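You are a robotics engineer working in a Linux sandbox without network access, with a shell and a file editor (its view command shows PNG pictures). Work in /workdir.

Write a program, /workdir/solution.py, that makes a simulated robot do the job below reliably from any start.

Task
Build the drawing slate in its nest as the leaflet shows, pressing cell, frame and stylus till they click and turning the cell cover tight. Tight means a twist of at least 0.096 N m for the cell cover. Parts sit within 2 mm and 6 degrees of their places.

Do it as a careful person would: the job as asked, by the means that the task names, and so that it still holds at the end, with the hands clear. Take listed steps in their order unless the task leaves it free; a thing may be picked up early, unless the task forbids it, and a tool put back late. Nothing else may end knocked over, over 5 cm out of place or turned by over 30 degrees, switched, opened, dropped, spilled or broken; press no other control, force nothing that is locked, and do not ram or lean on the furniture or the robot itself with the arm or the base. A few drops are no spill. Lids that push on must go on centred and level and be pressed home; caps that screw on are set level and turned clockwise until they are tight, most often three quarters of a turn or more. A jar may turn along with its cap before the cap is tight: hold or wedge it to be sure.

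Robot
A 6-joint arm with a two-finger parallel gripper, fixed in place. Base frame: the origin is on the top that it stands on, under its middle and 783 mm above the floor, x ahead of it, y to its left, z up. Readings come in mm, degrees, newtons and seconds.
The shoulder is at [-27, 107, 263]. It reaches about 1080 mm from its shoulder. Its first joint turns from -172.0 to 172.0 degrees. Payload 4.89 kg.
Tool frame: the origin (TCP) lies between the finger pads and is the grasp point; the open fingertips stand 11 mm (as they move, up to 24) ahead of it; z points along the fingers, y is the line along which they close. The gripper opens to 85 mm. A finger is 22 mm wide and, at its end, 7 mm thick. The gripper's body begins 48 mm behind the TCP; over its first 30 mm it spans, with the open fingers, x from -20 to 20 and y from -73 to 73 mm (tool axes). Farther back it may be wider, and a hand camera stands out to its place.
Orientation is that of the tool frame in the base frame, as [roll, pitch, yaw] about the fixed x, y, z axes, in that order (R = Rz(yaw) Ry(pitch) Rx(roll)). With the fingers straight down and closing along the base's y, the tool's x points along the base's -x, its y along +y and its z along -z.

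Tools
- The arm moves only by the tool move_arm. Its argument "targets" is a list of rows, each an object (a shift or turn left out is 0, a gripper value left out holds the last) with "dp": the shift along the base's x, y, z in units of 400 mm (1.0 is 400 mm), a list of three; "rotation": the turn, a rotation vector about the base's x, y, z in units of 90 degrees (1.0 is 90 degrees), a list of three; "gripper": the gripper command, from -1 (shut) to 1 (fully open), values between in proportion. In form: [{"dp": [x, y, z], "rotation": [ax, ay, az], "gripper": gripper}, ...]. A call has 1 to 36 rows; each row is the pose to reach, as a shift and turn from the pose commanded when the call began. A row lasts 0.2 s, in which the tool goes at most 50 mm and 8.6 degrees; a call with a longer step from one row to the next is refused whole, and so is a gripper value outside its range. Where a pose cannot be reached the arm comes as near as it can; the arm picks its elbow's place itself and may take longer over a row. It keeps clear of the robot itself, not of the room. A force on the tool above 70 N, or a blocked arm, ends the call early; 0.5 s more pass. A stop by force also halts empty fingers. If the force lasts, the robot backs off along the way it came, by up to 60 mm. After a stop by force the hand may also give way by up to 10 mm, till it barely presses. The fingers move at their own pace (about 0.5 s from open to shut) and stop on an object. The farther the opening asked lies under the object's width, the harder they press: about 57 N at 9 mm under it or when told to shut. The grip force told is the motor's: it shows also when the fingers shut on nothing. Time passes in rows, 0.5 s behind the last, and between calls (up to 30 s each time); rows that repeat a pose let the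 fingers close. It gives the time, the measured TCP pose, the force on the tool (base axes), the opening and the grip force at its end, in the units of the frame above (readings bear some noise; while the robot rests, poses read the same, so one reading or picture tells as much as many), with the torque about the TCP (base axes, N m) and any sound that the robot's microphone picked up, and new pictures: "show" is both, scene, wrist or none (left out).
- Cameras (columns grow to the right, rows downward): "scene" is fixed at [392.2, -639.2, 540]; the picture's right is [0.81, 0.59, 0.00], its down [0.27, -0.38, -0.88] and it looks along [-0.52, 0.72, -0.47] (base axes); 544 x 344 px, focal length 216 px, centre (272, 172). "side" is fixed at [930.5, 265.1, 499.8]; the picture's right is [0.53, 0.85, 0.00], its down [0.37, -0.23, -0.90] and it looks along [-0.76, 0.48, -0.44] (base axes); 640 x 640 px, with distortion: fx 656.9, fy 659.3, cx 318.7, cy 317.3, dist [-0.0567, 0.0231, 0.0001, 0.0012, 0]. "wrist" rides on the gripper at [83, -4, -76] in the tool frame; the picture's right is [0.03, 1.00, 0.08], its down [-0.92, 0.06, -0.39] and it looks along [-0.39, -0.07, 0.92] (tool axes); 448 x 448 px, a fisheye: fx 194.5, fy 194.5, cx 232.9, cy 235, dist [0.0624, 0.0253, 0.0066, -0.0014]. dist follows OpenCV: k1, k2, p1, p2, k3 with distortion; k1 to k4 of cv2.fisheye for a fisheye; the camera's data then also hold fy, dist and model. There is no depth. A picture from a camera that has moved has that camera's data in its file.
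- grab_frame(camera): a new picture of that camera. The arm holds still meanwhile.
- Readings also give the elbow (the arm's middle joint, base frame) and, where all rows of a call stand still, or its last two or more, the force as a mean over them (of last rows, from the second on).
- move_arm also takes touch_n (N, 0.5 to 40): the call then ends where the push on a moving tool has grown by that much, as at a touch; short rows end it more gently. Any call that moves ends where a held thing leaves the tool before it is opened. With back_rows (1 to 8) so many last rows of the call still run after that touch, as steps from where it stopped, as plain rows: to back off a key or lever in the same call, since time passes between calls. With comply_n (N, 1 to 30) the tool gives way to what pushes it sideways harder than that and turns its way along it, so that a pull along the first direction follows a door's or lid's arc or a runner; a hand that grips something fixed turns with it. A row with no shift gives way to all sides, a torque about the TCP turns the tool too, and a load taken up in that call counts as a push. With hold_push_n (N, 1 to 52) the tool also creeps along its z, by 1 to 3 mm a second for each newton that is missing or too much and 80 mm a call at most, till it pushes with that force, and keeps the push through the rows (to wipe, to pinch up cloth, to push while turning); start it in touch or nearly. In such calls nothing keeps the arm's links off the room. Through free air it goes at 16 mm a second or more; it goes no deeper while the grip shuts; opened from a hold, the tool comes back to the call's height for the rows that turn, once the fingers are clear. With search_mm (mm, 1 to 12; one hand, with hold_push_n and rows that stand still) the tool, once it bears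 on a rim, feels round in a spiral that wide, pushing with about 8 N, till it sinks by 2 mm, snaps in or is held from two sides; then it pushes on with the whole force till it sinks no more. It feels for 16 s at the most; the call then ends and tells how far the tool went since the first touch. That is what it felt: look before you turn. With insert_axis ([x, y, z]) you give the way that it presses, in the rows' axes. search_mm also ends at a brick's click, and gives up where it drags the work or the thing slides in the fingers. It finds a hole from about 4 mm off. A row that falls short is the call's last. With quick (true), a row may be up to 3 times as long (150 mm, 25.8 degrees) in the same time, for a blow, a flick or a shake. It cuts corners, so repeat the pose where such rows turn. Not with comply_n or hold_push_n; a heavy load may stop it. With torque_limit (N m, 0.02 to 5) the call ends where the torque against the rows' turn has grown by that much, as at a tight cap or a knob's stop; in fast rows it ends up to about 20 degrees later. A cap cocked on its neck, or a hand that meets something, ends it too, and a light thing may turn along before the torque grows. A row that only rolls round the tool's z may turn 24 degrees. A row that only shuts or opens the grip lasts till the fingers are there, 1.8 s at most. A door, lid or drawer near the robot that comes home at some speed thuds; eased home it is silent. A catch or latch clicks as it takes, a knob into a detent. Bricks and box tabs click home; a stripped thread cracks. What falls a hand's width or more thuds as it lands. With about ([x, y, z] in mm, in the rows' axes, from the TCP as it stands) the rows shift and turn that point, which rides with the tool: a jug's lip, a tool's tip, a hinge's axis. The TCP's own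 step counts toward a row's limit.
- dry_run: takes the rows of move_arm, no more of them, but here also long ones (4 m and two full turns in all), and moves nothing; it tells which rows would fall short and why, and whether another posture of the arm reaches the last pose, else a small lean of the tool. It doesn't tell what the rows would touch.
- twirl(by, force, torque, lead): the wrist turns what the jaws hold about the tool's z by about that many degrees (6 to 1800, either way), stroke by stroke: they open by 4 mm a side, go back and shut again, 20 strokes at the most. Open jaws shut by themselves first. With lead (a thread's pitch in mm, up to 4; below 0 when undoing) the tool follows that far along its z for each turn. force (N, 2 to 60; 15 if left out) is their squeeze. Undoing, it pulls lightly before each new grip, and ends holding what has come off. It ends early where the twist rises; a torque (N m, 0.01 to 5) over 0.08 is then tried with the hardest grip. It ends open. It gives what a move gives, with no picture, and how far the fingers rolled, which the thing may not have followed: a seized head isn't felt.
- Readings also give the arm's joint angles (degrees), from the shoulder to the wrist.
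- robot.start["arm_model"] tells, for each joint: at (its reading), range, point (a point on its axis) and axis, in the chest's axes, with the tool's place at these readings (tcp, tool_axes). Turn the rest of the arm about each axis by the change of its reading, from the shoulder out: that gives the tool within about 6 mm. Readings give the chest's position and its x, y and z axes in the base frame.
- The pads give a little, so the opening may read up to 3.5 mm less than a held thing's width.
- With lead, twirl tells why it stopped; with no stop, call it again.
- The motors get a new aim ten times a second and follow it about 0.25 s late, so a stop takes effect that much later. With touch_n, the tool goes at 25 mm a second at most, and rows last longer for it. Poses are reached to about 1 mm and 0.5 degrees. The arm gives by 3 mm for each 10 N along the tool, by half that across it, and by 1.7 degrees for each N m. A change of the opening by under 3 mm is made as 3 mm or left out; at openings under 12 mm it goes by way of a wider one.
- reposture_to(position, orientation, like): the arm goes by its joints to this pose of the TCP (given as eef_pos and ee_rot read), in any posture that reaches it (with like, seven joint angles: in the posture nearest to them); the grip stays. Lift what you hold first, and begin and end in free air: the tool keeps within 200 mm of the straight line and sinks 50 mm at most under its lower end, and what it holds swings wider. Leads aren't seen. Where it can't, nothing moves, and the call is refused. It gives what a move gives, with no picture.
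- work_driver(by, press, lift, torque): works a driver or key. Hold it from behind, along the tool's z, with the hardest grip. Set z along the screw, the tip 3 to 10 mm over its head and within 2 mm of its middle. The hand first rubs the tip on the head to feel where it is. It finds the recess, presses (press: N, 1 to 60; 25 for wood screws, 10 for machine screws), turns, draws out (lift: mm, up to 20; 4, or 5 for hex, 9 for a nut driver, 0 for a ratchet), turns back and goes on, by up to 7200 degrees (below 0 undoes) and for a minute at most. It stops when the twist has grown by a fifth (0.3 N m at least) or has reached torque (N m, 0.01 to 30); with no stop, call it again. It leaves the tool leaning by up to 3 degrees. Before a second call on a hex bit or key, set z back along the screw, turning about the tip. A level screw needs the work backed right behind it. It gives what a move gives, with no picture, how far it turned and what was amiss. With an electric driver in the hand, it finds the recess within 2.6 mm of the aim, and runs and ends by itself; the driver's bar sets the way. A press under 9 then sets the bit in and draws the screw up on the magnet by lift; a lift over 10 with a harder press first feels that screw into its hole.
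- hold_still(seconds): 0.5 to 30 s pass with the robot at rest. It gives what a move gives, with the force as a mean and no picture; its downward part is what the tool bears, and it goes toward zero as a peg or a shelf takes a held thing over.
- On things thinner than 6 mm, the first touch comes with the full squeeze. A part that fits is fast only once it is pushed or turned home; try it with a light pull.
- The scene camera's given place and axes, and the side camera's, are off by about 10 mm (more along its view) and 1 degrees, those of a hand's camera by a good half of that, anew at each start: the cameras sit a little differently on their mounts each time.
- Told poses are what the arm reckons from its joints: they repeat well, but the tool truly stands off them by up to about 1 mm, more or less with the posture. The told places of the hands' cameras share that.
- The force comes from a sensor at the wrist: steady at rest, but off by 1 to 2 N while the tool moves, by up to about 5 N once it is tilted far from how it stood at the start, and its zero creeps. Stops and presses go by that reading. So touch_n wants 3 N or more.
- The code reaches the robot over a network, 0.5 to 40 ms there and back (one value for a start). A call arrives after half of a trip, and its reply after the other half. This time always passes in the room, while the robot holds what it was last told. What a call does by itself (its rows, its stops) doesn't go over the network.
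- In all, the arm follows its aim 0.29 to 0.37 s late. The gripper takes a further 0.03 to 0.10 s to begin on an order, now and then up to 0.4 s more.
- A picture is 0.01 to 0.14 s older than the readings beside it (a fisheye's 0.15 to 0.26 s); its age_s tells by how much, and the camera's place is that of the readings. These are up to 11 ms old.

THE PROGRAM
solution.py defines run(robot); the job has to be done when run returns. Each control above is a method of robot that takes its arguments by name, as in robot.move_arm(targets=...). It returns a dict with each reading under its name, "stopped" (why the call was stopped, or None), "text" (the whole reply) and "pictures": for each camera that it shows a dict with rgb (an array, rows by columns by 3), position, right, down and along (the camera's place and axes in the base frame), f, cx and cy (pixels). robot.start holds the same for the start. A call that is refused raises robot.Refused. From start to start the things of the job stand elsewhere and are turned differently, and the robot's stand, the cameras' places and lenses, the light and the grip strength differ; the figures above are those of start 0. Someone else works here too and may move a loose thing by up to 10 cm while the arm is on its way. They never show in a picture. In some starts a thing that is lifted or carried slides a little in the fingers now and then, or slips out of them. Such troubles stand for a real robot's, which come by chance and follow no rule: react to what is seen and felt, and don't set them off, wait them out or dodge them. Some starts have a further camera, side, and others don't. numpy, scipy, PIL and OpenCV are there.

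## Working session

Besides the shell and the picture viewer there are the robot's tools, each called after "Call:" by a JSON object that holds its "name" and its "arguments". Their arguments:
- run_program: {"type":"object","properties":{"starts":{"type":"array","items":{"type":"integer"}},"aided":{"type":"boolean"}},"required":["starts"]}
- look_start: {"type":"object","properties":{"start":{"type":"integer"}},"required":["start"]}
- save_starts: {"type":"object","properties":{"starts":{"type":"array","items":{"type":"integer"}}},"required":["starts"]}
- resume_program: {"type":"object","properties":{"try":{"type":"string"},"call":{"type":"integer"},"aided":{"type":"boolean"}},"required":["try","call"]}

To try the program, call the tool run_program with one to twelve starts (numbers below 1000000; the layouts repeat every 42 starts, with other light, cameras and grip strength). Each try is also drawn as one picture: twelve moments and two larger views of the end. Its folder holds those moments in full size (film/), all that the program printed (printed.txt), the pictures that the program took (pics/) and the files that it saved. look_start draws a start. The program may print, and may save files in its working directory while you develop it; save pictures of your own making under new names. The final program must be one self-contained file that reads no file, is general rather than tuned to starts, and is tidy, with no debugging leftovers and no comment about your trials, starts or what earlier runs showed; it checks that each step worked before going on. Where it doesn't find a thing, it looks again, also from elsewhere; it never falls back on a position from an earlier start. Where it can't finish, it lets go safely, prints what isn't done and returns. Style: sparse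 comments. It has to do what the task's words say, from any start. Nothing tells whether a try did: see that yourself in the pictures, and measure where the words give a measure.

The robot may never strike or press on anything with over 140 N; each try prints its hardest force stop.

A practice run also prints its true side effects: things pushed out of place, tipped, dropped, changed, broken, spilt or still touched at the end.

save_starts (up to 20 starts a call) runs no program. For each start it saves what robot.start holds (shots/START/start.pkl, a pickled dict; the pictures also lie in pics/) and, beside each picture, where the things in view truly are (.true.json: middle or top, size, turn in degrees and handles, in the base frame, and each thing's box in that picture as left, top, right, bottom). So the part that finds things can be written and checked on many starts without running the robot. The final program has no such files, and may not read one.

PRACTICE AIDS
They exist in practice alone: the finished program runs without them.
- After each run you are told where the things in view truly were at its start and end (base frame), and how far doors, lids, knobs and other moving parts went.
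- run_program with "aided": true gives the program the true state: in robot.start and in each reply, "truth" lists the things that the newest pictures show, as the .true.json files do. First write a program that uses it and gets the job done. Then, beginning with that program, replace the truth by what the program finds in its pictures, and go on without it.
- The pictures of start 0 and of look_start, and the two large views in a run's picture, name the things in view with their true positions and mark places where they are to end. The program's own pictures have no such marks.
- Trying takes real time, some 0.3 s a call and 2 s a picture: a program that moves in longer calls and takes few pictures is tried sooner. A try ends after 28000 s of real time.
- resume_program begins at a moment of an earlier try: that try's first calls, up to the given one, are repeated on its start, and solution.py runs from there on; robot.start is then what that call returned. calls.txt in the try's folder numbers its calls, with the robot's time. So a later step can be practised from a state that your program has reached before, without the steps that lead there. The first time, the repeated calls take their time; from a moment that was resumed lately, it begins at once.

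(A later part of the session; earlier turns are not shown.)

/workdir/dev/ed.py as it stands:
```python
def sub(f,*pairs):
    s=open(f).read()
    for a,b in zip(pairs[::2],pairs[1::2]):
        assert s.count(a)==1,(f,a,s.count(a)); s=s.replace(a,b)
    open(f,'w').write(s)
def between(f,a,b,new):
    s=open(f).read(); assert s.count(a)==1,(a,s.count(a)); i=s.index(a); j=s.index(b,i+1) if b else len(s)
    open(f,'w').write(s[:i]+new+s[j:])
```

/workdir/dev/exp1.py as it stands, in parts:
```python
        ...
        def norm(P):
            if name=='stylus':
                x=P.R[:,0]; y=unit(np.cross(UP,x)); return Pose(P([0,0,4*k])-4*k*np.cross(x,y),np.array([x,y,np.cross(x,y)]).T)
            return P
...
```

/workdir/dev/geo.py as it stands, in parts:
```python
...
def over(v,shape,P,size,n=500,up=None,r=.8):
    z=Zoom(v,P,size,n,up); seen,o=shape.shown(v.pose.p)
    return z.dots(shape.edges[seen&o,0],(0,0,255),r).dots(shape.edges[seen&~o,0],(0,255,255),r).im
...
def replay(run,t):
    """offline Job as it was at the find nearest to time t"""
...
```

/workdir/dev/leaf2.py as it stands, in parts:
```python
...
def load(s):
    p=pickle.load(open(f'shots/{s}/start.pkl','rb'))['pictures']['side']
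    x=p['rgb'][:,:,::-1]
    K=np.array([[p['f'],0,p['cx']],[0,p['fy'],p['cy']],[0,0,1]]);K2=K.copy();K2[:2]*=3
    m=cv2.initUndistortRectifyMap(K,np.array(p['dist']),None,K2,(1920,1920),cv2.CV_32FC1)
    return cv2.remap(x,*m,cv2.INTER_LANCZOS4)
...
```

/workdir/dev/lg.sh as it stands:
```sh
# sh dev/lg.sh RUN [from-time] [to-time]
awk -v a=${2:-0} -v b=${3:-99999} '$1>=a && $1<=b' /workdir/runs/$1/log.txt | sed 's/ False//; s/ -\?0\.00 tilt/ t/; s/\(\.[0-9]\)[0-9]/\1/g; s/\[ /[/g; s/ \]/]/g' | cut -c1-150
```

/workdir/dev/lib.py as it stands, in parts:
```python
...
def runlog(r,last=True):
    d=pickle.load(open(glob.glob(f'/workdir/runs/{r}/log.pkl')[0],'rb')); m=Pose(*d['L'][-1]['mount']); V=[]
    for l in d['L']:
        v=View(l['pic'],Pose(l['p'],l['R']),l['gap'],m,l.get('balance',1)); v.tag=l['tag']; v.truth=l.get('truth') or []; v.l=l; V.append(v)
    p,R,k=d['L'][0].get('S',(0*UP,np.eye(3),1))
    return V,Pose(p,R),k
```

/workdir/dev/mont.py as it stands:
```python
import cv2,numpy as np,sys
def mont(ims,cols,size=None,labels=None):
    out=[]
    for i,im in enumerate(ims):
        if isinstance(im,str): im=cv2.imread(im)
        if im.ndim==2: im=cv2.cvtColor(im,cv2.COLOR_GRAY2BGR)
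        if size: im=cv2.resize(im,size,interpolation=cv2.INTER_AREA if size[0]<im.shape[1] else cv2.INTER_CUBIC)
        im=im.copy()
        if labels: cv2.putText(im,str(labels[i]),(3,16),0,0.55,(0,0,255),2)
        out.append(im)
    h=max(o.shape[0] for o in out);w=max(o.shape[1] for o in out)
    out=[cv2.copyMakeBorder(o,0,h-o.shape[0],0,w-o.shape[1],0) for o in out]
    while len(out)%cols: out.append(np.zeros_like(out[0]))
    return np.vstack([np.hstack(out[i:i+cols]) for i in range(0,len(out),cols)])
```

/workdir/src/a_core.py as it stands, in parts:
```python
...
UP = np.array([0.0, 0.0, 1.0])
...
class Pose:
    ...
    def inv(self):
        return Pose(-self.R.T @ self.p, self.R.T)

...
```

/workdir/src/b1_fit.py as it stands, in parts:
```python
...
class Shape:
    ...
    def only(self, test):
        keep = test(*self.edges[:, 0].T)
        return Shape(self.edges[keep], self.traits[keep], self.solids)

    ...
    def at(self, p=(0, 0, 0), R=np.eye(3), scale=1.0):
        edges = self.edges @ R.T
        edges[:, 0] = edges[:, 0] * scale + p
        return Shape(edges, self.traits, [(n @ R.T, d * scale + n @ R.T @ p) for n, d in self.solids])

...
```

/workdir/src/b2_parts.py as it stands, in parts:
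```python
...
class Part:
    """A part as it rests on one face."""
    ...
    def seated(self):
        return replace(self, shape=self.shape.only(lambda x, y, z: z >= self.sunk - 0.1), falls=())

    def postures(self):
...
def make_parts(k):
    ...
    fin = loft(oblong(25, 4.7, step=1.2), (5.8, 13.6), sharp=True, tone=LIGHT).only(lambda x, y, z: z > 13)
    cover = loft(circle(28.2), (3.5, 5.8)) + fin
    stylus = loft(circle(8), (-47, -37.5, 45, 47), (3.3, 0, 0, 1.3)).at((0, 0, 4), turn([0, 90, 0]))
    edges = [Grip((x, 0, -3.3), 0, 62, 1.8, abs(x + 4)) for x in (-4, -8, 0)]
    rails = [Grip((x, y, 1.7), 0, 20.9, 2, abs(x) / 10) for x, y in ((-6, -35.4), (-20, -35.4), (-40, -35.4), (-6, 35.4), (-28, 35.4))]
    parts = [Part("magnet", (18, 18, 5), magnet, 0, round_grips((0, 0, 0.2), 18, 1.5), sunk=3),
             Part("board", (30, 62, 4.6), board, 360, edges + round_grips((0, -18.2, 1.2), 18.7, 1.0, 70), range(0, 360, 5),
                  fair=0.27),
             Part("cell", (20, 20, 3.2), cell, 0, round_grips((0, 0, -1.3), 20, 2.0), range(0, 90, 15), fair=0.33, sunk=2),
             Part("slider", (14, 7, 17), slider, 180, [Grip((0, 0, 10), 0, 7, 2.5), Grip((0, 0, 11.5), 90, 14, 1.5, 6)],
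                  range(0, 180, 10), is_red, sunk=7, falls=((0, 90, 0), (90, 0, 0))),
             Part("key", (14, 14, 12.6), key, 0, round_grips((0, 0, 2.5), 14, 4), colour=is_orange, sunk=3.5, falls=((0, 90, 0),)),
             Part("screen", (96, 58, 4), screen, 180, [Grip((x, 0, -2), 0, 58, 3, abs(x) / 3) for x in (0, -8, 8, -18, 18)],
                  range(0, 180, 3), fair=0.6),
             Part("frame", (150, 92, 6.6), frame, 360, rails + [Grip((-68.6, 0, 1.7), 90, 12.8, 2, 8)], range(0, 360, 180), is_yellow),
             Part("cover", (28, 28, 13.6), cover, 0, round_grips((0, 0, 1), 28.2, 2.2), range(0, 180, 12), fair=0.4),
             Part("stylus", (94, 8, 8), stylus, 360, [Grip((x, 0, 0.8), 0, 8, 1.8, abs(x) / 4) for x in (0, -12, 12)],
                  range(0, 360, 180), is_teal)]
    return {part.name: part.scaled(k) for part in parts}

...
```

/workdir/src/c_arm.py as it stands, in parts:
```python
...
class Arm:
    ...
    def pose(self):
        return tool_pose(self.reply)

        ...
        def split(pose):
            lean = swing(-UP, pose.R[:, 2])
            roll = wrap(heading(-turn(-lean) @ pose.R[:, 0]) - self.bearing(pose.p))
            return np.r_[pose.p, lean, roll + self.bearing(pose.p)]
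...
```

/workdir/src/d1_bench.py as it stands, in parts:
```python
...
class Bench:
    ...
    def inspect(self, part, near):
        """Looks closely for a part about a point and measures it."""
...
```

Call:
{"name": "run_program", "arguments": {"starts": [0,7,8,9,10,11], "aided": true}}

```text
start 0: the program ran to its end; ended at 873 s after 497 calls; force stops 0; side effects: none; picture: runs/033_start0/film.png
truly, at the start (base frame, mm): round magnet middle [321.0, 643.0, 13.0], turned -79.0 degrees; round magnet middle [302.0, 838.0, 13.0], turned -101.0 degrees; slate circuit board middle [272.0, 504.0, 13.0], turned 92.0 degrees; erase key middle [242.0, 746.0, 3.0], turned -138.0 degrees; lock slider middle [256.0, 639.0, 6.0], turned 97.0 degrees; screen panel middle [267.0, 394.0, 13.0], turned -97.0 degrees; coin cell middle [310.0, 737.0, 12.0], turned -89.0 degrees; slate frame middle [83.0, 487.0, 11.0], turned -97.0 degrees; cell cover middle [315.0, 877.0, 10.0], turned -15.0 degrees; stylus middle [394.0, 484.0, 1.0], turned 111.0 degrees; slate parts board middle [235.0, 437.0, 6.0], turned 91.0 degrees
truly, at the end (base frame, mm): round magnet middle [155.0, 700.0, 10.0], turned 17.0 degrees; round magnet middle [161.0, 656.0, 10.0], turned -3.0 degrees; slate circuit board middle [148.0, 748.0, 14.0], turned 97.0 degrees; erase key middle [166.0, 751.0, 20.0], turned -148.0 degrees; lock slider middle [191.0, 716.0, 16.0], turned 97.0 degrees; screen panel middle [158.0, 678.0, 16.0], turned -83.0 degrees; coin cell middle [133.0, 746.0, 16.0], turned -65.0 degrees; slate frame middle [156.0, 696.0, 21.0], turned 97.0 degrees; cell cover middle [133.0, 747.0, 26.0], turned -44.0 degrees; stylus middle [121.0, 673.0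, 27.0], turned 97.0 degrees; slate back middle [156.0, 696.0, 12.0], turned 97.0 degrees; small parts board middle [309.0, 764.0, 4.0], turned 95.0 degrees; slate parts board middle [235.0, 437.0, 6.0], turned 91.0 degrees; slate leaflet middle [105.0, 1019.0, 134.0], turned 97.0 degrees; battery middle [-93.0, 482.0, 7.0], turned -79.0 degrees; battery middle [-165.0, 804.0, 7.0], turned -88.0 degrees
truly, parts that move: toy handle number three power button slides from 0 (shut) to 1 (open) mm: -0 at the start, -0 to -0 on the way, -0 at the end
troubles 3

start 7: the program ran to its end; ended at 859 s after 474 calls; force stops 0; side effects: none; picture: runs/033_start7/film.png
truly, at the start (base frame, mm): round magnet middle [599.0, -423.0, 7.0], turned -36.0 degrees; round magnet middle [673.0, -486.0, 7.0], turned 155.0 degrees; slate circuit board middle [499.0, -339.0, 7.0], turned -41.0 degrees; erase key middle [524.0, -440.0, -2.0], turned -73.0 degrees; lock slider middle [642.0, -440.0, 6.0], turned 34.0 degrees; screen panel middle [405.0, -272.0, 7.0], turned 127.0 degrees; coin cell middle [745.0, -543.0, 6.0], turned -38.0 degrees; slate frame middle [587.0, -228.0, 6.0], turned 148.0 degrees; cell cover middle [644.0, -532.0, -1.0], turned 25.0 degrees; stylus middle [442.0, -124.0, 1.0], turned 166.0 degrees; slate parts board middle [459.0, -271.0, 1.0], turned -32.0 degrees
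truly, at the end (base frame, mm): round magnet middle [731.0, -358.0, 4.0], turned 25.0 degrees; round magnet middle [696.0, -336.0, 4.0], turned -149.0 degrees; slate circuit board middle [769.0, -383.0, 8.0], turned -33.0 degrees; erase key middle [761.0, -397.0, 14.0], turned -89.0 degrees; lock slider middle [721.0, -394.0, 10.0], turned -33.0 degrees; screen panel middle [713.0, -347.0, 10.0], turned 148.0 degrees; coin cell middle [777.0, -370.0, 9.0], turned -151.0 degrees; slate frame middle [727.0, -356.0, 15.0], turned -33.0 degrees; cell cover middle [777.0, -371.0, 19.0], turned 10.0 degrees; stylus middle [732.0, -318.0, 20.0], turned -33.0 degrees; slate back middle [727.0, -356.0, 6.0], turned -33.0 degrees; small parts board middle [690.0, -500.0, -2.0], turned -38.0 degrees; slate leaflet middle [1007.0, -527.0, 135.0], turned -33.0 degrees; slate parts board middle [459.0, -271.0, 1.0], turned -32.0 degrees; battery middle [1016.0, -181.0, 2.0], turned 142.0 degrees; front shell middle [987.0, -147.0, 2.0], turned -40.0 degrees
troubles 2

start 8: the program ran to its end; ended at 774 s after 434 calls; force stops 0; side effects: none; picture: runs/033_start8/film.png
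truly, at the start (base frame, mm): round magnet middle [441.0, -489.0, 8.0], turned -16.0 degrees; round magnet middle [517.0, -557.0, 8.0], turned 144.0 degrees; slate circuit board middle [397.0, -364.0, 9.0], turned -48.0 degrees; erase key middle [473.0, -587.0, -1.0], turned 6.0 degrees; lock slider middle [627.0, -644.0, 7.0], turned -90.0 degrees; screen panel middle [306.0, -302.0, 8.0], turned -60.0 degrees; coin cell middle [588.0, -626.0, 7.0], turned 158.0 degrees; slate frame middle [496.0, -250.0, 6.0], turned 89.0 degrees; cell cover middle [419.0, -550.0, 0.0], turned -60.0 degrees; stylus middle [228.0, -343.0, 2.0], turned -48.0 degrees; slate parts board middle [365.0, -301.0, 2.0], turned -37.0 degrees; small parts board middle [532.0, -573.0, -1.0], turned -43.0 degrees; slate back middle [595.0, -442.0, 7.0], turned -42.0 degrees
truly, at the end (base frame, mm): round magnet middle [597.0, -445.0, 6.0], turned 17.0 degrees; round magnet middle [566.0, -416.0, 6.0], turned -164.0 degrees; slate circuit board middle [633.0, -476.0, 10.0], turned -42.0 degrees; erase key middle [621.0, -489.0, 15.0], turned 113.0 degrees; lock slider middle [582.0, -480.0, 11.0], turned -41.0 degrees; screen panel middle [582.0, -431.0, 11.0], turned -42.0 degrees; coin cell middle [643.0, -465.0, 11.0], turned 171.0 degrees; slate frame middle [595.0, -442.0, 16.0], turned -42.0 degrees; cell cover middle [643.0, -465.0, 21.0], turned -129.0 degrees; stylus middle [605.0, -404.0, 21.0], turned -42.0 degrees; slate back middle [595.0, -442.0, 7.0], turned -42.0 degrees; small parts board middle [532.0, -573.0, -1.0], turned -43.0 degrees; slate leaflet middle [842.0, -648.0, 126.0], turned -42.0 degrees; slate parts board middle [365.0, -301.0, 2.0], turned -37.0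 degrees; battery middle [908.0, -314.0, 3.0], turned 133.0 degrees; front shell middle [884.0, -276.0, 3.0], turned -49.0 degrees
troubles 1

start 9: the program ran to its end; ended at 812 s after 471 calls; force stops 0; side effects: none; picture: runs/033_start9/film.png
truly, at the start (base frame, mm): round magnet middle [195.0, 637.0, 7.0], turned 94.0 degrees; round magnet middle [196.0, 746.0, 7.0], turned 115.0 degrees; slate circuit board middle [104.0, 557.0, 8.0], turned 54.0 degrees; erase key middle [255.0, 890.0, -2.0], turned 28.0 degrees; lock slider middle [191.0, 622.0, 6.0], turned -10.0 degrees; screen panel middle [93.0, 436.0, 8.0], turned -97.0 degrees; coin cell middle [195.0, 855.0, 6.0], turned -107.0 degrees; slate frame middle [-44.0, 481.0, 13.0], turned 63.0 degrees; cell cover middle [208.0, 781.0, 4.0], turned -105.0 degrees; stylus middle [156.0, 536.0, 2.0], turned -85.0 degrees; slate parts board middle [56.0, 486.0, 1.0], turned 84.0 degrees
truly, at the end (base frame, mm): round magnet middle [42.0, 737.0, 5.0], turned 93.0 degrees; round magnet middle [39.0, 691.0, 5.0], turned 95.0 degrees; slate circuit board middle [46.0, 788.0, 10.0], turned 85.0 degrees; erase key middle [66.0, 786.0, 16.0], turned 100.0 degrees; lock slider middle [83.0, 747.0, 11.0], turned 85.0 degrees; screen panel middle [41.0, 714.0, 11.0], turned -94.0 degrees; coin cell middle [30.0, 790.0, 11.0], turned -155.0 degrees; slate frame middle [42.0, 733.0, 16.0], turned 86.0 degrees; cell cover middle [30.0, 790.0, 22.0], turned -172.0 degrees; stylus middle [3.0, 717.0, 22.0], turned 86.0 degrees; slate back middle [42.0, 733.0, 7.0], turned 86.0 degrees; small parts board middle [193.0, 772.0, -2.0], turned 89.0 degrees; slate parts board middle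 [56.0, 486.0, 1.0], turned 84.0 degrees; slate leaflet middle [58.0, 1060.0, 122.0], turned 86.0 degrees; battery middle [-250.0, 902.0, 1.0], turned -99.0 degrees; front shell middle [-266.0, 860.0, 1.0], turned 79.0 degrees
troubles 0

start 10: the program ran to its end; ended at 862 s after 483 calls; force stops 0; side effects: none; picture: runs/033_start10/film.png
truly, at the start (base frame, mm): round magnet middle [770.0, -24.0, 7.0], turned -172.0 degrees; round magnet middle [873.0, -3.0, 7.0], turned -173.0 degrees; slate circuit board middle [648.0, 90.0, 5.0], turned -173.0 degrees; erase key middle [780.0, 39.0, -4.0], turned -14.0 degrees; lock slider middle [734.0, 79.0, -2.0], turned 4.0 degrees; screen panel middle [543.0, 60.0, 5.0], turned -171.0 degrees; coin cell middle [971.0, 13.0, 6.0], turned -10.0 degrees; slate frame middle [535.0, -22.0, 5.0], turned 0.0 degrees; cell cover middle [1010.0, 28.0, 3.0], turned -10.0 degrees; stylus middle [697.0, -72.0, -6.0], turned 2.0 degrees; slate parts board middle [573.0, 101.0, -1.0], turned 15.0 degrees
truly, at the end (base frame, mm): round magnet middle [845.0, 136.0, 2.0], turned -119.0 degrees; round magnet middle [804.0, 130.0, 2.0], turned -170.0 degrees; slate circuit board middle [890.0, 142.0, 6.0], turned 8.0 degrees; erase key middle [893.0, 125.0, 12.0], turned 37.0 degrees; lock slider middle [860.0, 102.0, 8.0], turned 8.0 degrees; screen panel middle [824.0, 133.0, 8.0], turned -172.0 degrees; coin cell middle [888.0, 156.0, 7.0], turned -67.0 degrees; slate frame middle [841.0, 135.0, 12.0], turned 8.0 degrees; cell cover middle [888.0, 156.0, 17.0], turned -75.0 degrees; stylus middle [820.0, 167.0, 18.0], turned 8.0 degrees; slate back middle [841.0, 135.0, 4.0], turned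 8.0 degrees; small parts board middle [893.0, 0.0, -3.0], turned 10.0 degrees; slate leaflet middle [1164.0, 188.0, 124.0], turned 6.0 degrees; slate parts board middle [573.0, 101.0, -1.0], turned 15.0 degrees; battery middle [948.0, 455.0, 0.0], turned -177.0 degrees; front shell middle [903.0, 461.0, 1.0], turned 1.0 degrees
troubles 0

start 11: the program ran to its end; ended at 966 s after 547 calls; force stops 0; side effects: none; picture: runs/033_start11/film.png
truly, at the start (base frame, mm): round magnet middle [286.0, 958.0, 11.0], turned -91.0 degrees; round magnet middle [243.0, 769.0, 11.0], turned -115.0 degrees; slate circuit board middle [162.0, 641.0, 13.0], turned -110.0 degrees; erase key middle [339.0, 850.0, 3.0], turned 112.0 degrees; lock slider middle [316.0, 747.0, 5.0], turned 13.0 degrees; screen panel middle [134.0, 522.0, 13.0], turned 84.0 degrees; coin cell middle [261.0, 860.0, 10.0], turned -106.0 degrees; slate frame middle [42.0, 613.0, 13.0], turned 20.0 degrees; cell cover middle [326.0, 806.0, 3.0], turned -33.0 degrees; stylus middle [27.0, 519.0, 15.0], turned 174.0 degrees; front shell middle [-176.0, 670.0, 6.0], turned 81.0 degrees; slate parts board middle [110.0, 577.0, 6.0], turned 80.0 degrees; battery middle [-161.0, 712.0, 6.0], turned -97.0 degrees; toy handle number two middle [-173.0, 714.0, 3.0], turned -97.0 degrees
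truly, at the end (base frame, mm): round magnet middle [141.0, 840.0, 10.0], turned 111.0 degrees; round magnet middle [133.0, 796.0, 10.0], turned -36.0 degrees; slate circuit board middle [151.0, 889.0, 14.0], turned 79.0 degrees; erase key middle [169.0, 886.0, 20.0], turned 145.0 degrees; lock slider middle [182.0, 845.0, 16.0], turned 79.0 degrees; screen panel middle [137.0, 818.0, 16.0], turned 79.0 degrees; coin cell middle [135.0, 892.0, 15.0], turned -41.0 degrees; slate frame middle [141.0, 836.0, 21.0], turned 79.0 degrees; cell cover middle [136.0, 892.0, 26.0], turned -84.0 degrees; stylus middle [100.0, 825.0, 26.0], turned 80.0 degrees; slate back middle [141.0, 836.0, 11.0], turned 79.0 degrees; small parts board middle [269.0, 884.0, 3.0], turned 76.0 degrees; slate parts board middle [110.0, 577.0, 6.0], turned 80.0 degrees; slate leaflet middle [189.0, 1158.0, 122.0], turned 77.0 degrees; battery middle [-129.0, 1040.0, 6.0], turned -106.0 degrees; front shell middle [-149.0, 1000.0, 6.0], turned 72.0 degrees
troubles 2
```

```bash
cd /workdir && python dev/sum.py 033
```

```text
033_start0 snaps 3 twist ['2.00'] repokes 0 slid [] cost [] Fmax 22 ok
      195 #30 magnet the magnet is off its seat
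      433 #60 slider the slider is off its seat
      445 #64 slider the slider is off its seat
033_start10 snaps 3 twist ['1.60'] repokes 0 slid [] cost ['193:30', '510:72', '649:25'] Fmax 36 ok
033_start11 snaps 3 twist ['1.60'] repokes 0 slid ['465:2.50', '509:2.50'] cost ['91:60', '156:44', '245:30'] Fmax 22 ok
      623 #96 frame the frame is off its seat
      644 #104 frame the frame is off its seat
033_start7 snaps 3 twist ['3.60'] repokes 0 slid [] cost [] Fmax 28 ok
      421 #59 slider the slider is off its seat
      434 #63 slider the slider is off its seat
033_start8 snaps 3 twist ['1.50'] repokes 1 slid ['445:2.00'] cost [] Fmax 14 ok
      114 #22 magnet the magnet is off its seat
033_start9 snaps 3 twist ['1.60'] repokes 0 slid ['446:2.50'] cost [] Fmax 20 ok
```

```bash
cd /workdir && sh dev/lg.sh 033_start0 140 235; echo; sh dev/lg.sh 033_start0 385 500; echo; sh dev/lg.sh 033_start7 380 480
```

```text
  143 #22 inspect magnet [-39. -0.2 1.2] -97.1 0.0 [0.6 0.6] | err [0.5 0.5 -1.2] t 0
  143 #22 CHECK magnet [1.0 -0.2 -1.1] -97.1 0.1
  151 #22 press magnet -0.1
  153 #22 HEIGHT magnet -0.1 
  161 #24 inspect magnet [-71.9 -157.4 5.5] -97.2 0.0 [0.8 0.5] | err [-0.3 0.5 -0.3] t 0
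  161 #24 choose 1.8 18.0 [0. 0. 24.5] lean 0.0 yaw 15.0
  166 #25 pre [0.3 -0.4 0.2] [0.4 0.9 0.9] | err [-0.0 0.0 -0.0] t 0
  173 #26 grip [-0.2 0. -0.3] -0.1 16.9 | hand [0.1 -0.1 -2.0] 85 tilt 0
  179 #27 carried -0.1 | hand [0.0 0.6 -2.6] 86 tilt 0
  183 #28 poke 0 0 [-0.3 -0.4 -2.6] slid 0.0
  195 #30 inspect magnet [3.4 -0.2 3.9] -98.6 13.9 [0.6 0.7] | err [0.6 -0.8 1.3] t 0
  195 #30 CHECK magnet [-0.5 -0.2 1.5] -98.6 13.9
  195 #30 TROUBLE magnet the magnet is off its seat
  205 #32 inspect magnet [2.8 -0.0 4.0] -97.6 7.2 [0.6 0.7] | err [0.2 -1.6 1.4] t 0
  205 #32 CHECK magnet [-1.1 -0.0 1.5] -97.6 7.2
  211 #34 inspect magnet [5. -0.2 1.5] -97.3 0.0 [0.6 0.6] | err [0.0 0.2 -0.9] t 0
  211 #34 CHECK magnet [0.9 -0.2 -0.9] -97.3 0.1
  221 #34 press magnet -0.2
  223 #34 HEIGHT magnet -0.2 
  233 #36 inspect board [-203.9 -91.7 5.2] -4.9 0.0 [0.7 0.5] | err [0.0 0.3 -0.8] 0.2 tilt 0
  233 #36 choose 17.7 62.1 [-6.3 0. 15.5] lean 6.0 yaw -0.0

  389 #55 pre [0.0 0.0 -0.1] [0.8 0.8 0.8] | err [0.7 -0.0 -0.9] -0.4 tilt 0
  406 #56 grip [0.3 0. 0.0] -0.0 22.1 | hand [-0.5 0.4 0.4] -180 tilt 2
  410 #57 carried -0.0 | hand [-0.1 0.4 0.5] 180 tilt 1
  422 #58 poke 0 0 [0.3 0.3 -0.4] slid 0.0
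  433 #60 inspect slider [16.2 -37.6 -5.3] 179.8 0.0 [0.8 0.3] | err [0.7 0.0 -7.9] 0.0 tilt 0
  433 #60 CHECK slider [0.2 0.1 -7.8] 179.8 0.1
  433 #60 TROUBLE slider the slider is off its seat
  440 #62 inspect slider [17.1 -38.6 3.4] -0.0 6.3 [0.8 0.7] | err [0.8 0.4 0.7] 0.1 tilt 0
  440 #62 CHECK slider [1.1 -0.7 0.9] -0.0 6.3
  445 #64 inspect slider [16.1 -37.6 -4.4] -179.8 0.0 [0.8 0.4] | err [0.7 -0.0 -7.0] 0.4 tilt 0
  445 #64 CHECK slider [0.1 0.1 -6.9] -179.8 0.1
  445 #64 TROUBLE slider the slider is off its seat
  452 #66 inspect slider [17.2 -38.7 3.2] 179.6 5.3 [0.8 0.5] | err [1.1 0.5 0.6] -0.1 tilt 0
  452 #66 CHECK slider [1.2 -0.8 0.8] 179.6 5.4
  457 #68 inspect slider [16.1 -37.9 2.6] 0.4 0.0 [0.8 0.5] | err [0.9 0.0 0.0] 0.6 tilt 0
  457 #68 CHECK slider [0.1 -0.0 0.1] 0.4 0.1
  465 #71 inspect key [-159.9 127.8 3.7] 76.2 0.0 [0.3 0.1] True | err [-193.3 -225.5 12.8] -48.5 tilt 0
  472 #73 inspect key [39.5 -92.3 -8.3] -98.7 0.0 [0.8 0.8] | err [-0. -0.0 -0.2] t 0
  472 #73 choose 7.6 14.0 [0. 0. 26.9] lean 0.0 yaw -45.1
  476 #74 pre [-0.0 -0. 0.0] [0.8 0.8 0.8] | err [-0.0 -0.0 -0.2] t 0
  484 #75 grip [-0.0 -0. 0.2] 0.0 20.2 | hand [0.0 0.4 -5.2] -16 tilt 1
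  487 #76 carried 0.0 | hand [1.0 0.3 -4.7] -17 tilt 1
  494 #77 poke 0 0 [0.2 -0.0 -0.6] slid 0.0

  380 #54 pre [-0.0 0.1 0.1] [0.8 0.6 0.8] | err [0.7 0.3 -0.4] 0.6 tilt 0
  392 #55 grip [-0.3 0. -0.2] -0.0 57.7 | hand [1.2 -0.0 1.1] 180 tilt 0
  398 #56 carried -0.0 | hand [0.4 0.1 0.7] 180 tilt 0
  410 #57 poke 0 0 [-0.5 0.6 -0.5] slid 0.0
  421 #59 inspect slider [15.1 -34.7 13.7] 0.1 0.0 [0.7 0.4] | err [0.2 0.6 11.1] 0.4 tilt 0
  421 #59 CHECK slider [0.1 0.6 11.4] 0.1 0.2
  421 #59 TROUBLE slider the slider is off its seat
  429 #61 inspect slider [15.5 -35.2 3.6] -0.1 0.0 [0.9 0.5] | err [0.3 0.0 1.0] 0.0 tilt 0
  429 #61 CHECK slider [0.5 0.2 1.3] -0.1 0.2
  434 #63 inspect slider [15.0 -34.5 13.3] 0.8 0.0 [0.7 0.5] | err [0.2 0.7 10.6] 1.0 tilt 0
  434 #63 CHECK slider [0.0 0.8 11.0] 0.8 0.2
  434 #63 TROUBLE slider the slider is off its seat
  443 #65 inspect slider [15.4 -35.0 2.9] -0.3 0.0 [0.8 0.5] | err [0.3 0.1 0.3] -0.1 tilt 0
  443 #65 CHECK slider [0.4 0.3 0.6] -0.3 0.2
  450 #67 inspect slider [15.7 -35.2 2.3] 0.3 0.0 [0.9 0.4] | err [0.4 -0.1 -0.3] 0.5 tilt 0
  450 #67 CHECK slider [0.7 0.1 0.0] 0.3 0.2
  455 #69 inspect key [-124.8 -180.2 -6.0] 122.8 0.0 [0.8 0.8] | err [0.8 0.0 0.5] t 0
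  455 #69 choose 7.9 13.1 [0. 0. 26.7] lean 0.0 yaw -45.0
  460 #70 pre [-0.0 -0.0 -0.2] [0.8 0.8 0.7] | err [0.7 -0.0 0.2] t 0
  472 #71 grip [-0.3 -0. 1.0] 0.0 23.5 | hand [0.7 -0.3 -4.3] 166 tilt 0
  477 #72 carried 0.0 | hand [0.2 -0.3 -4.1] 167 tilt 0
```

```bash
cd /workdir && sh dev/lg.sh 033_start8 60 150; echo; sh dev/lg.sh 033_start11 590 720; grep -h "poke" runs/033*/log.txt | awk '{print $NF}' | sort | uniq -c
```

```text
   83 #16 inspect magnet [18.1 -137.5 5.1] 40.9 0.0 [0.9 0.8] | err [0.0 0.2 -0.0] t 0
   83 #16 choose 0.9 17.3 [0. 0. 24.5] lean 0.0 yaw -15.0
   88 #17 pre [-0.0 0.0 -0.1] [0.8 0.8 0.8] | err [0.0 0.2 -0.1] t 0
   94 #18 grip [0.2 -0. 0.3] -0.1 17.3 | hand [-0.4 0.6 -2.7] 70 tilt 0
   99 #19 carried -0.1 | hand [-0.5 0.0 -2.8] 70 tilt 0
  104 #20 poke 0 0 [0.1 -0.4 -3.3] slid 0.5
  114 #22 inspect magnet [-38.7 -0.9 4.2] 41.0 26.4 [0.7 0.7] | err [-0.6 -1.9 0.9] t 0
  114 #22 CHECK magnet [-0.1 -0.9 1.9] 41.0 26.4
  114 #22 TROUBLE magnet the magnet is off its seat
  122 #24 inspect magnet [-39.5 -0.6 4.2] 41.4 0.0 [0.6 0.6] | err [-1.1 -0.1 1.2] t 0
  122 #24 CHECK magnet [-0.9 -0.6 1.9] 41.4 0.0
  128 #26 inspect magnet [-38.9 -1.0 3.4] 41.5 6.4 [0.7 0.6] | err [-0.9 -1.1 0.3] t 0
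  128 #26 CHECK magnet [-0.3 -1.0 1.0] 41.5 6.3
  136 #26 press magnet -0.1
  138 #26 HEIGHT magnet -0.1 
  146 #28 inspect magnet [-84.1 -137.5 4.9] 41.5 0.0 [0.9 0.8] | err [-0.4 0.1 -0.2] t 0
  146 #28 choose 1.0 17.3 [0. 0. 24.5] lean 0.0 yaw -15.0
  150 #29 pre [0.0 -0.0 -0.1] [0.9 0.8 0.8] | err [-0.3 0.1 -0.4] t 0

  590 #92 grip [0.3 -0. 0.2] -0.6 17.2 | hand [-5.2 37.4 -5.7] -180 tilt 0
  595 #93 carried -0.6 | hand [-6.5 37.3 -5.9] 180 tilt 1
  613 #94 poke 0 0 [0.1 0.3 -2.0] slid 0.0
  623 #96 inspect frame [-0.5 0.5 10.5] 0.0 3.1 [0.3 0.4] | err [1.6 -0.5 -1.0] 0.1 tilt 0
  623 #96 TROUBLE frame the frame is off its seat
  630 #98 inspect frame [-0.6 0.6 10.3] 0.1 3.3 [0.3 0.4] | err [1.5 -0.6 -1.2] 0.3 tilt 0
  639 #102 inspect frame [-0.7 0.8 9.8] 0.0 3.1 [0.3 0.5] | err [1.3 -0.7 -1.7] 0.1 tilt 0
  639 #102 CHECK frame [-0.7 0.8 0.1] 0.0 3.0
  644 #104 inspect frame [-0.5 0.5 10.4] 0.0 3.1 [0.3 0.4] | err [1.7 -0.6 -1.1] 0.1 tilt 0
  644 #104 TROUBLE frame the frame is off its seat
  652 #106 inspect frame [-0.9 0.7 10.5] 0.1 4.5 [0.3 0.4] | err [1.5 -1.0 -1.0] 0.2 tilt 0
  652 #106 CHECK frame [-0.9 0.7 0.8] 0.1 4.4
  658 #108 inspect frame [-0.7 0.7 9.7] -0.0 3.5 [0.3 0.4] | err [1.4 -0.7 -1.8] 0.0 tilt 0
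  658 #108 CHECK frame [-0.7 0.7 0.0] -0.0 3.4
  664 #108 press frame 1.2
  666 #108 push 8 1.1 
  668 #108 push 14 0.9 
  670 #108 push 20 0.7 
  672 #108 push 27 -0.9 snap
  674 #108 HEIGHT frame 0.0 snap
  682 #110 inspect frame [-0.3 0.5 10.2] 0.0 0.7 [0.4 0.5] | err [1.2 -0.3 -0.3] 0.2 tilt 0
  682 #110 CHECK frame [-0.3 0.5 0.4] 0.0 0.8
  689 #112 inspect cover [4.6 -187.2 -8.4] 67.1 0.0 [0.7 0.7] | err [0.6 -0.9 -1.1] t 0
  689 #112 choose 1.5 28.8 [0. 0. 24.7] lean 0.0 yaw -44.9
  694 #113 pre [0.0 -0.0 0.0] [0.7 0.7 0.7] | err [0.7 -0.9 -1.1] t 0
  700 #114 grip [-0.1 0. 0.0] 0.0 17.7 | hand [0.6 0.8 -7.1] 135 tilt 0
  705 #115 carried 0.0 | hand [1.4 0.8 -7.9] 136 tilt 0
  709 #116 poke 0 0 [-0.3 0.0 -1.6] slid 0.0
     45 0.00
      6 0.50
      5 1.00
      1 1.50
      1 2.00
      3 2.50
```

```bash
cd /workdir && cat dev/lib.py | head -70; cat > dev/t.py <<'EOF'
from geo import *
ims=[]
for run,i,name in (('033_start0',60,'slider'),('033_start7',59,'slider'),('033_start8',22,'magnet'),('033_start11',96,'frame')):
    V,S,k=runlog(run); d=pickle.load(open(f'runs/{run}/log.pkl','rb'))
    s=[s for s in d['S'] if s['views'][-1]==i][0]; part=make_parts(k)[name].seated(); P=Pose(s['p'],s['R'])
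    for j in s['views']:
        ims.append(over(V[j],part.shape.at(P.p,P.R),P(UP*part.size[2]*.7),part.size[0]*1.2+30,400))
cv2.imwrite('v/a.png',np.vstack([np.hstack(ims[:4]),np.hstack(ims[4:])]))
EOF
python dev/t.py
```

```text
import sys,glob,pickle,os,re
sys.path.insert(0,'/workdir/dev')
from mont import mont
for f in sorted(glob.glob('/workdir/src/*.py')): exec(compile(open(f).read(),f,'exec'))
np.set_printoptions(suppress=True,precision=2,linewidth=200)
def survey(s):
    f=sorted(g for g in glob.glob(f'/workdir/runs/*_start{s}/log.pkl') if 9<=int(g.split('/')[-2][:3])<=SURV)[-1]
    d=pickle.load(open(f,'rb')); m=Pose(); V=[]
    for l in d['L']:
        v=View(l['pic'],Pose(l['p'],l['R']),l['gap'],m); v.tag=l['tag']; v.truth=l['truth']; v.l=l; V.append(v)
    return V,Pose(*d['S']),m
SURV=13
def truth(V,name):
    for v in V:
        t=[t for t in v.truth if t['name']==name]
        if t: return t
def bgr(x): return np.ascontiguousarray(np.clip(x,0,255).astype(np.uint8)[:,:,::-1])
def mosaic(V,S,step=1.5):
    acc=0;w=0
    for v in V:
        if v.tag in('over','nest'):
            P=Plan(v,S@Pose([-110,-50,0]),(760,500),step)
            G=P.place(np.stack(np.meshgrid(np.arange(P.rgb.shape[1]),np.arange(P.rgb.shape[0])),-1))
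            k=(P.clear+1e-9)*(200/np.linalg.norm(G-v.pose.p,axis=-1))**30
            acc=acc+P.rgb*k[...,None];w=w+k[...,None]
    return bgr((acc/w)[::-1])
def close0():
    L=pickle.load(open('/workdir/runs/006_start0/log.pkl','rb')); x=np.load('/workdir/dev/x0.npy'); m=Pose(x[:3],turn(x[3:])); V=[]
    for l in L:
        v=View(l['pic'],tool_pose(dict(eef_pos=l['p'],ee_rot=l['rot'])),l['gap'],m); v.tag=l['tag']; v.truth=l['truth']; v.l=l; V.append(v)
    return V,m
class Zoom:
    """perspective crop aimed at a point"""
    def __init__(s,v,P,size,n=400,up=None):
        d=unit(np.array(P,float)-v.pose.p); ex=unit(np.cross(d,UP if up is None else up)); ey=np.cross(d,ex)
        s.v=v; s.P=np.array(P,float); s.R=np.array([ex,ey,d]).T; s.k=n/size; s.n=n
        g=(np.arange(n)-(n-1)/2)/s.k; X,Y=np.meshgrid(g,g)
        uv=v.project(s.P+X[...,None]*ex+Y[...,None]*ey).astype(np.float32)
        s.im=bgr(cv2.remap(v.rgb,uv,None,cv2.INTER_CUBIC))
    def px(s,Q):
        q=(np.asarray(Q,float)-s.v.pose.p)@s.R; D=np.linalg.norm(s.P-s.v.pose.p)
        return q[...,:2]/q[...,2:]*D*s.k+(s.n-1)/2
    def dots(s,Q,c=(0,0,255),r=1):
        for p in s.px(Q).reshape(-1,2): cv2.circle(s.im,(int(p[0]*8),int(p[1]*8)),int(r*8),c,-1,cv2.LINE_AA,3)
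        return s
def cal(s):
    V,S,m=survey(s); p,R,k,m.p,m.R=pickle.load(open('/workdir/dev/cal.pkl','rb'))[s]
    g=white_balance([v for v in V if v.tag=='nest'][0])
    for v in V: v.clear=v._clear_mask(); v.rgb=np.float32(v.rgb*g)
    return V,Pose(p,R),k
def runlog(r,last=True):
    d=pickle.load(open(glob.glob(f'/workdir/runs/{r}/log.pkl')[0],'rb')); m=Pose(*d['L'][-1]['mount']); V=[]
    for l in d['L']:
        v=View(l['pic'],Pose(l['p'],l['R']),l['gap'],m,l.get('balance',1)); v.tag=l['tag']; v.truth=l.get('truth') or []; v.l=l; V.append(v)
    p,R,k=d['L'][0].get('S',(0*UP,np.eye(3),1))
    return V,Pose(p,R),k
```

View /workdir/v/a.png

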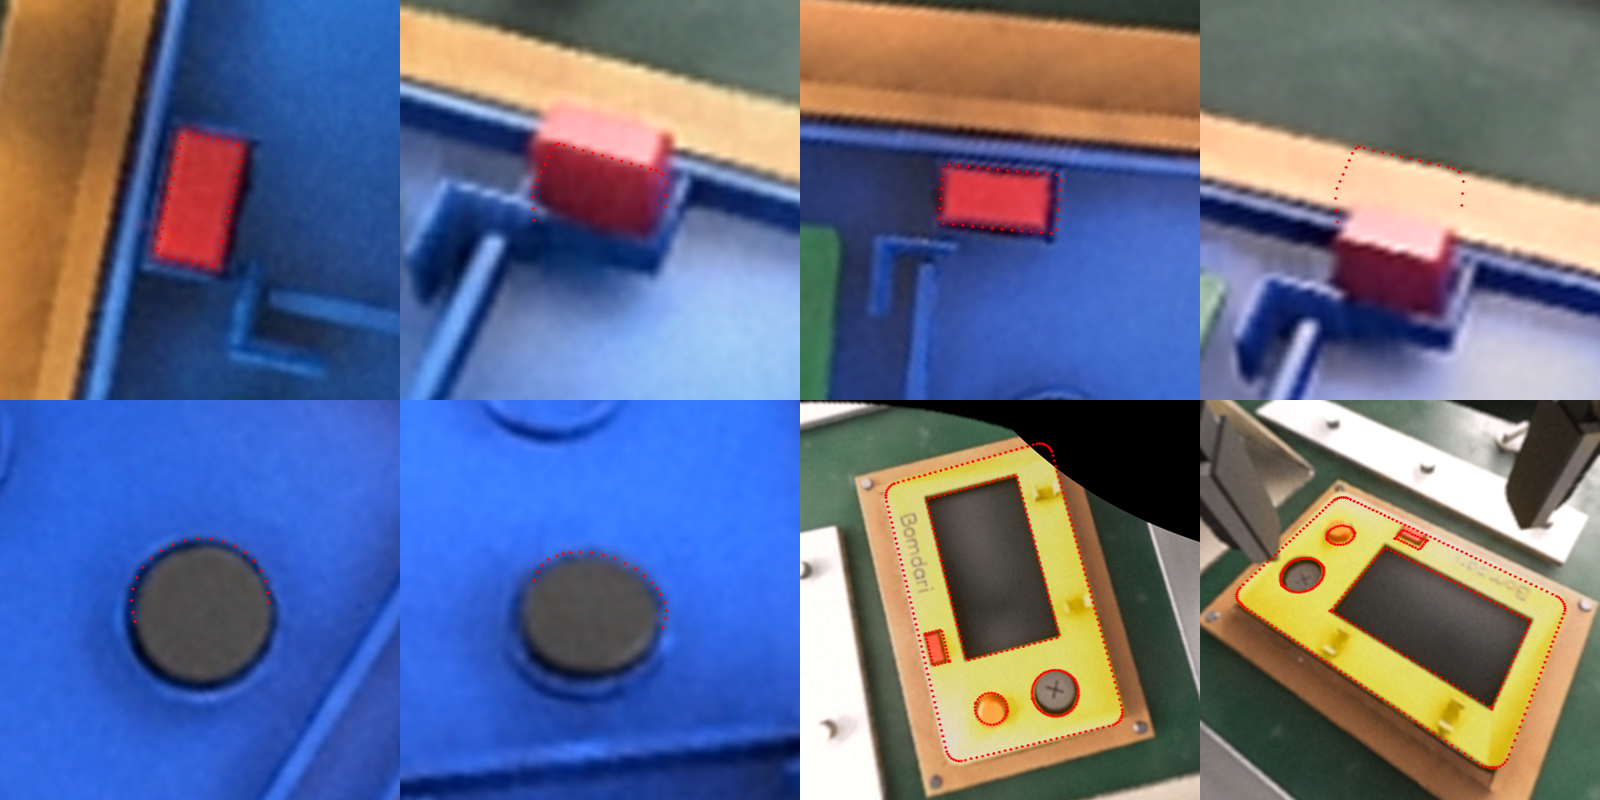

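```bash
cd /workdir && cat > dev/evalcheck.py <<'EOF'
# python dev/evalcheck.py names [full] : re-run inspect offline on logged views of seated parts
from geo import *
NAMES=dict(magnet='round magnet',cell='coin cell',cover='cell cover',key='erase key',slider='lock slider',stylus='stylus',board='slate circuit board',screen='screen panel',frame='slate frame')
names=sys.argv[1].split(','); full='full' in sys.argv; loose='loose' in sys.argv
res={n:[] for n in names}
for f in sorted(glob.glob('runs/03[1-9]*/log.pkl')+glob.glob('runs/0[4-9]*/log.pkl')):
    run=f.split('/')[1]; d=pickle.load(open(f,'rb'))
    if not d.get('B'): continue
    job,_,V=replay(run,0); b=job.bench; b.seated=[]
    for s in d['S']:
        if s['tag']!='inspect' or s['name'] not in names: continue
        part=b.parts[s['name']]; T=[t for t in V[s['views'][-1]].truth if t['name']==NAMES[part.name]]
        if not T: continue
        t=min(T,key=lambda t:np.linalg.norm(t['centre']-s['p'])); c=np.array(t['centre']); q=b.slate.inv()(c)
        if np.linalg.norm((c-s['p'])[:2])>15: continue
        if (abs(q[0])<75 and abs(q[1])<46 and np.linalg.norm(q[:2]-[-18,25])>9)==loose: continue
        h=part.size[2]*(1 if part.name=='frame' else .5)
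        b.look_at=lambda p,hh,above=1: V[s['views'][0 if above else 1]]
        M=[]; import lib; lib.LOG=lambda *a,**k: M.append(a[5])
        seen=b.inspect(part if full or loose else part.seated(),c-h*UP)
        if not seen: res[part.name].append((run,s['views'][-1],None,M)); continue
        e=seen.pose(UP*(h if not seen.part.body else seen.part.size[2]/2))-c
        res[part.name].append((run,s['views'][-1],np.r_[e,seen.pose.tilt],M[0]))
for n,R in res.items():
    E=np.array([r[2] for r in R if r[2] is not None])
    print(n,len(R),'rms',np.sqrt((E**2).mean(0)),'min match',min(np.mean(r[3]) for r in R if len(r[3])).round(2))
    for r in R:
        if r[2] is None or np.linalg.norm(r[2][:2])>1.8 or abs(r[2][2])>1.8 or r[2][3]>6: print('   ',*r)
EOF
time python dev/evalcheck.py magnet,slider,key,cell,cover
```

```text
magnet 28 rms [0.71 0.9  1.07 7.32] min match 0.57
    031_start2 22 [ 0.53 -1.23 -1.81  0.  ] [0.61 0.69]
    031_start32 22 [ 0.49 -0.91  1.92  0.  ] [0.74 0.6 ]
    032_start16 21 [-0.4   1.87 -1.72  0.  ] [0.62 0.77]
    033_start0 30 [ 0.61 -0.81  1.35 14.09] [0.68 0.75]
    033_start0 32 [ 0.61  0.3   0.44 19.32] [0.68 0.77]
    033_start11 22 [ 1.18 -1.67  1.18  7.41] [0.8  0.75]
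    033_start11 36 [ 1.08 -1.71 -0.32  0.  ] [0.75 0.6 ]
    033_start7 22 [-0.89  0.46  1.13  9.53] [0.72 0.8 ]
    033_start8 22 [-0.67 -1.97  0.95 26.47] [0.75 0.77]
    033_start8 26 [-0.87 -1.11  0.8   9.  ] [0.72 0.66]
    033_start9 30 [-0.52 -0.83  1.91  0.  ] [0.63 0.64]
slider 19 rms [0.64 0.4  4.34 0.  ] min match 0.61
    033_start0 60 [ 0.74  0.06 -7.95  0.  ] [0.85 0.37]
    033_start0 64 [ 0.75 -0.03 -7.09  0.  ] [0.84 0.4 ]
    033_start10 61 [-0.3  -0.79 -2.16  0.  ] [0.87 0.47]
    033_start7 59 [ 0.22  0.61 11.1   0.  ] [0.75 0.49]
    033_start7 63 [ 0.23  0.79 10.68  0.  ] [0.75 0.5 ]
key 10 rms [0.73 0.33 1.03 2.91] min match 0.61
    032_start26 58 [ 0.02 -0.08 -1.85  0.  ] [0.86 0.63]
    032_start32 85 [ 1.18  0.34 -1.94  9.21] [0.83 0.67]
cell 11 rms [0.59 0.47 0.95 0.  ] min match 0.56
cover 10 rms [0.7  0.57 0.99 0.  ] min match 0.57
    032_start32 108 [-0.31 -0.01 -1.8   0.  ] [0.75 0.66]
    033_start11 118 [ 1.31 -1.29  0.14  0.  ] [0.7  0.43]
real	1m27.226s
user	2m3.705s
sys	0m1.535s
```

```bash
cd /workdir && cat > dev/e.py <<'EOF'
from ed import *
f='src/b2_parts.py'
sub(f,'''        return replace(self, shape=self.shape.only(lambda x, y, z: z >= self.sunk - 0.1), falls=())
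''','''        shape = self.shape.only(lambda x, y, z: (z >= self.sunk) | (abs(self.shape.edges[:, 1, 2]) < 0.1))
        shape.edges[:, 0, 2] = np.maximum(shape.edges[:, 0, 2], self.sunk)
        return replace(self, shape=shape, falls=())
''','sunk=3)','sunk=2)','sunk=2),\n             Part("slider"','sunk=1.5),\n             Part("slider"','sunk=7','sunk=5.5','sunk=3.5','sunk=2')
EOF
python dev/e.py; grep -n sunk src/b2_parts.py | cut -c1-170; (python dev/evalcheck.py magnet,cover > v/1.txt &  python dev/evalcheck.py slider,key,cell > v/2.txt; wait); cat v/1.txt v/2.txt
```

```text
54:    sunk: float = 0.0       # how much of it the seat hides
60:        return replace(self, size=np.multiply(self.size, k), shape=self.shape.at(scale=k), sunk=self.sunk * k, grips=grips)
63:        shape = self.shape.only(lambda x, y, z: (z >= self.sunk) | (abs(self.shape.edges[:, 1, 2]) < 0.1))
64:        shape.edges[:, 0, 2] = np.maximum(shape.edges[:, 0, 2], self.sunk)
101:    parts = [Part("magnet", (18, 18, 5), magnet, 0, round_grips((0, 0, 0.2), 18, 1.5), sunk=2),
104:             Part("cell", (20, 20, 3.2), cell, 0, round_grips((0, 0, -1.3), 20, 2.0), range(0, 90, 15), fair=0.33, sunk=1.5),
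106:                  range(0, 180, 10), is_red, sunk=5.5, falls=((0, 90, 0), (90, 0, 0))),
107:             Part("key", (14, 14, 12.6), key, 0, round_grips((0, 0, 2.5), 14, 4), colour=is_orange, sunk=2, falls=((0, 90, 0),)),
magnet 28 rms [0.69 0.83 0.96 3.09] min match 0.61
    031_start2 22 [ 0.62 -1.13 -2.04  0.  ] [0.65 0.66]
    033_start10 22 [ 0.42 -0.99 -0.44 12.97] [0.62 0.8 ]
    033_start11 22 [ 1.2  -1.7   1.58  9.63] [0.71 0.82]
    033_start11 36 [ 1.06 -1.71 -0.44  0.  ] [0.76 0.63]
cover 10 rms [0.7  0.57 0.99 0.  ] min match 0.57
    032_start32 108 [-0.31 -0.01 -1.8   0.  ] [0.75 0.66]
    033_start11 118 [ 1.31 -1.29  0.14  0.  ] [0.7  0.43]
slider 19 rms [0.67 0.34 0.97 1.86] min match 0.63
    033_start10 61 [-0.27 -0.66 -2.3   0.  ] [0.85 0.61]
    033_start7 63 [ 0.58 -0.35 -2.2   8.09] [0.91 0.46]
key 10 rms [0.73 0.33 1.32 3.25] min match 0.58
    032_start26 58 [ 0.01 -0.06 -2.33  0.  ] [0.87 0.72]
    032_start32 85 [ 1.12  0.31 -1.86 10.28] [0.87 0.67]
cell 11 rms [0.59 0.47 0.88 0.  ] min match 0.62
```

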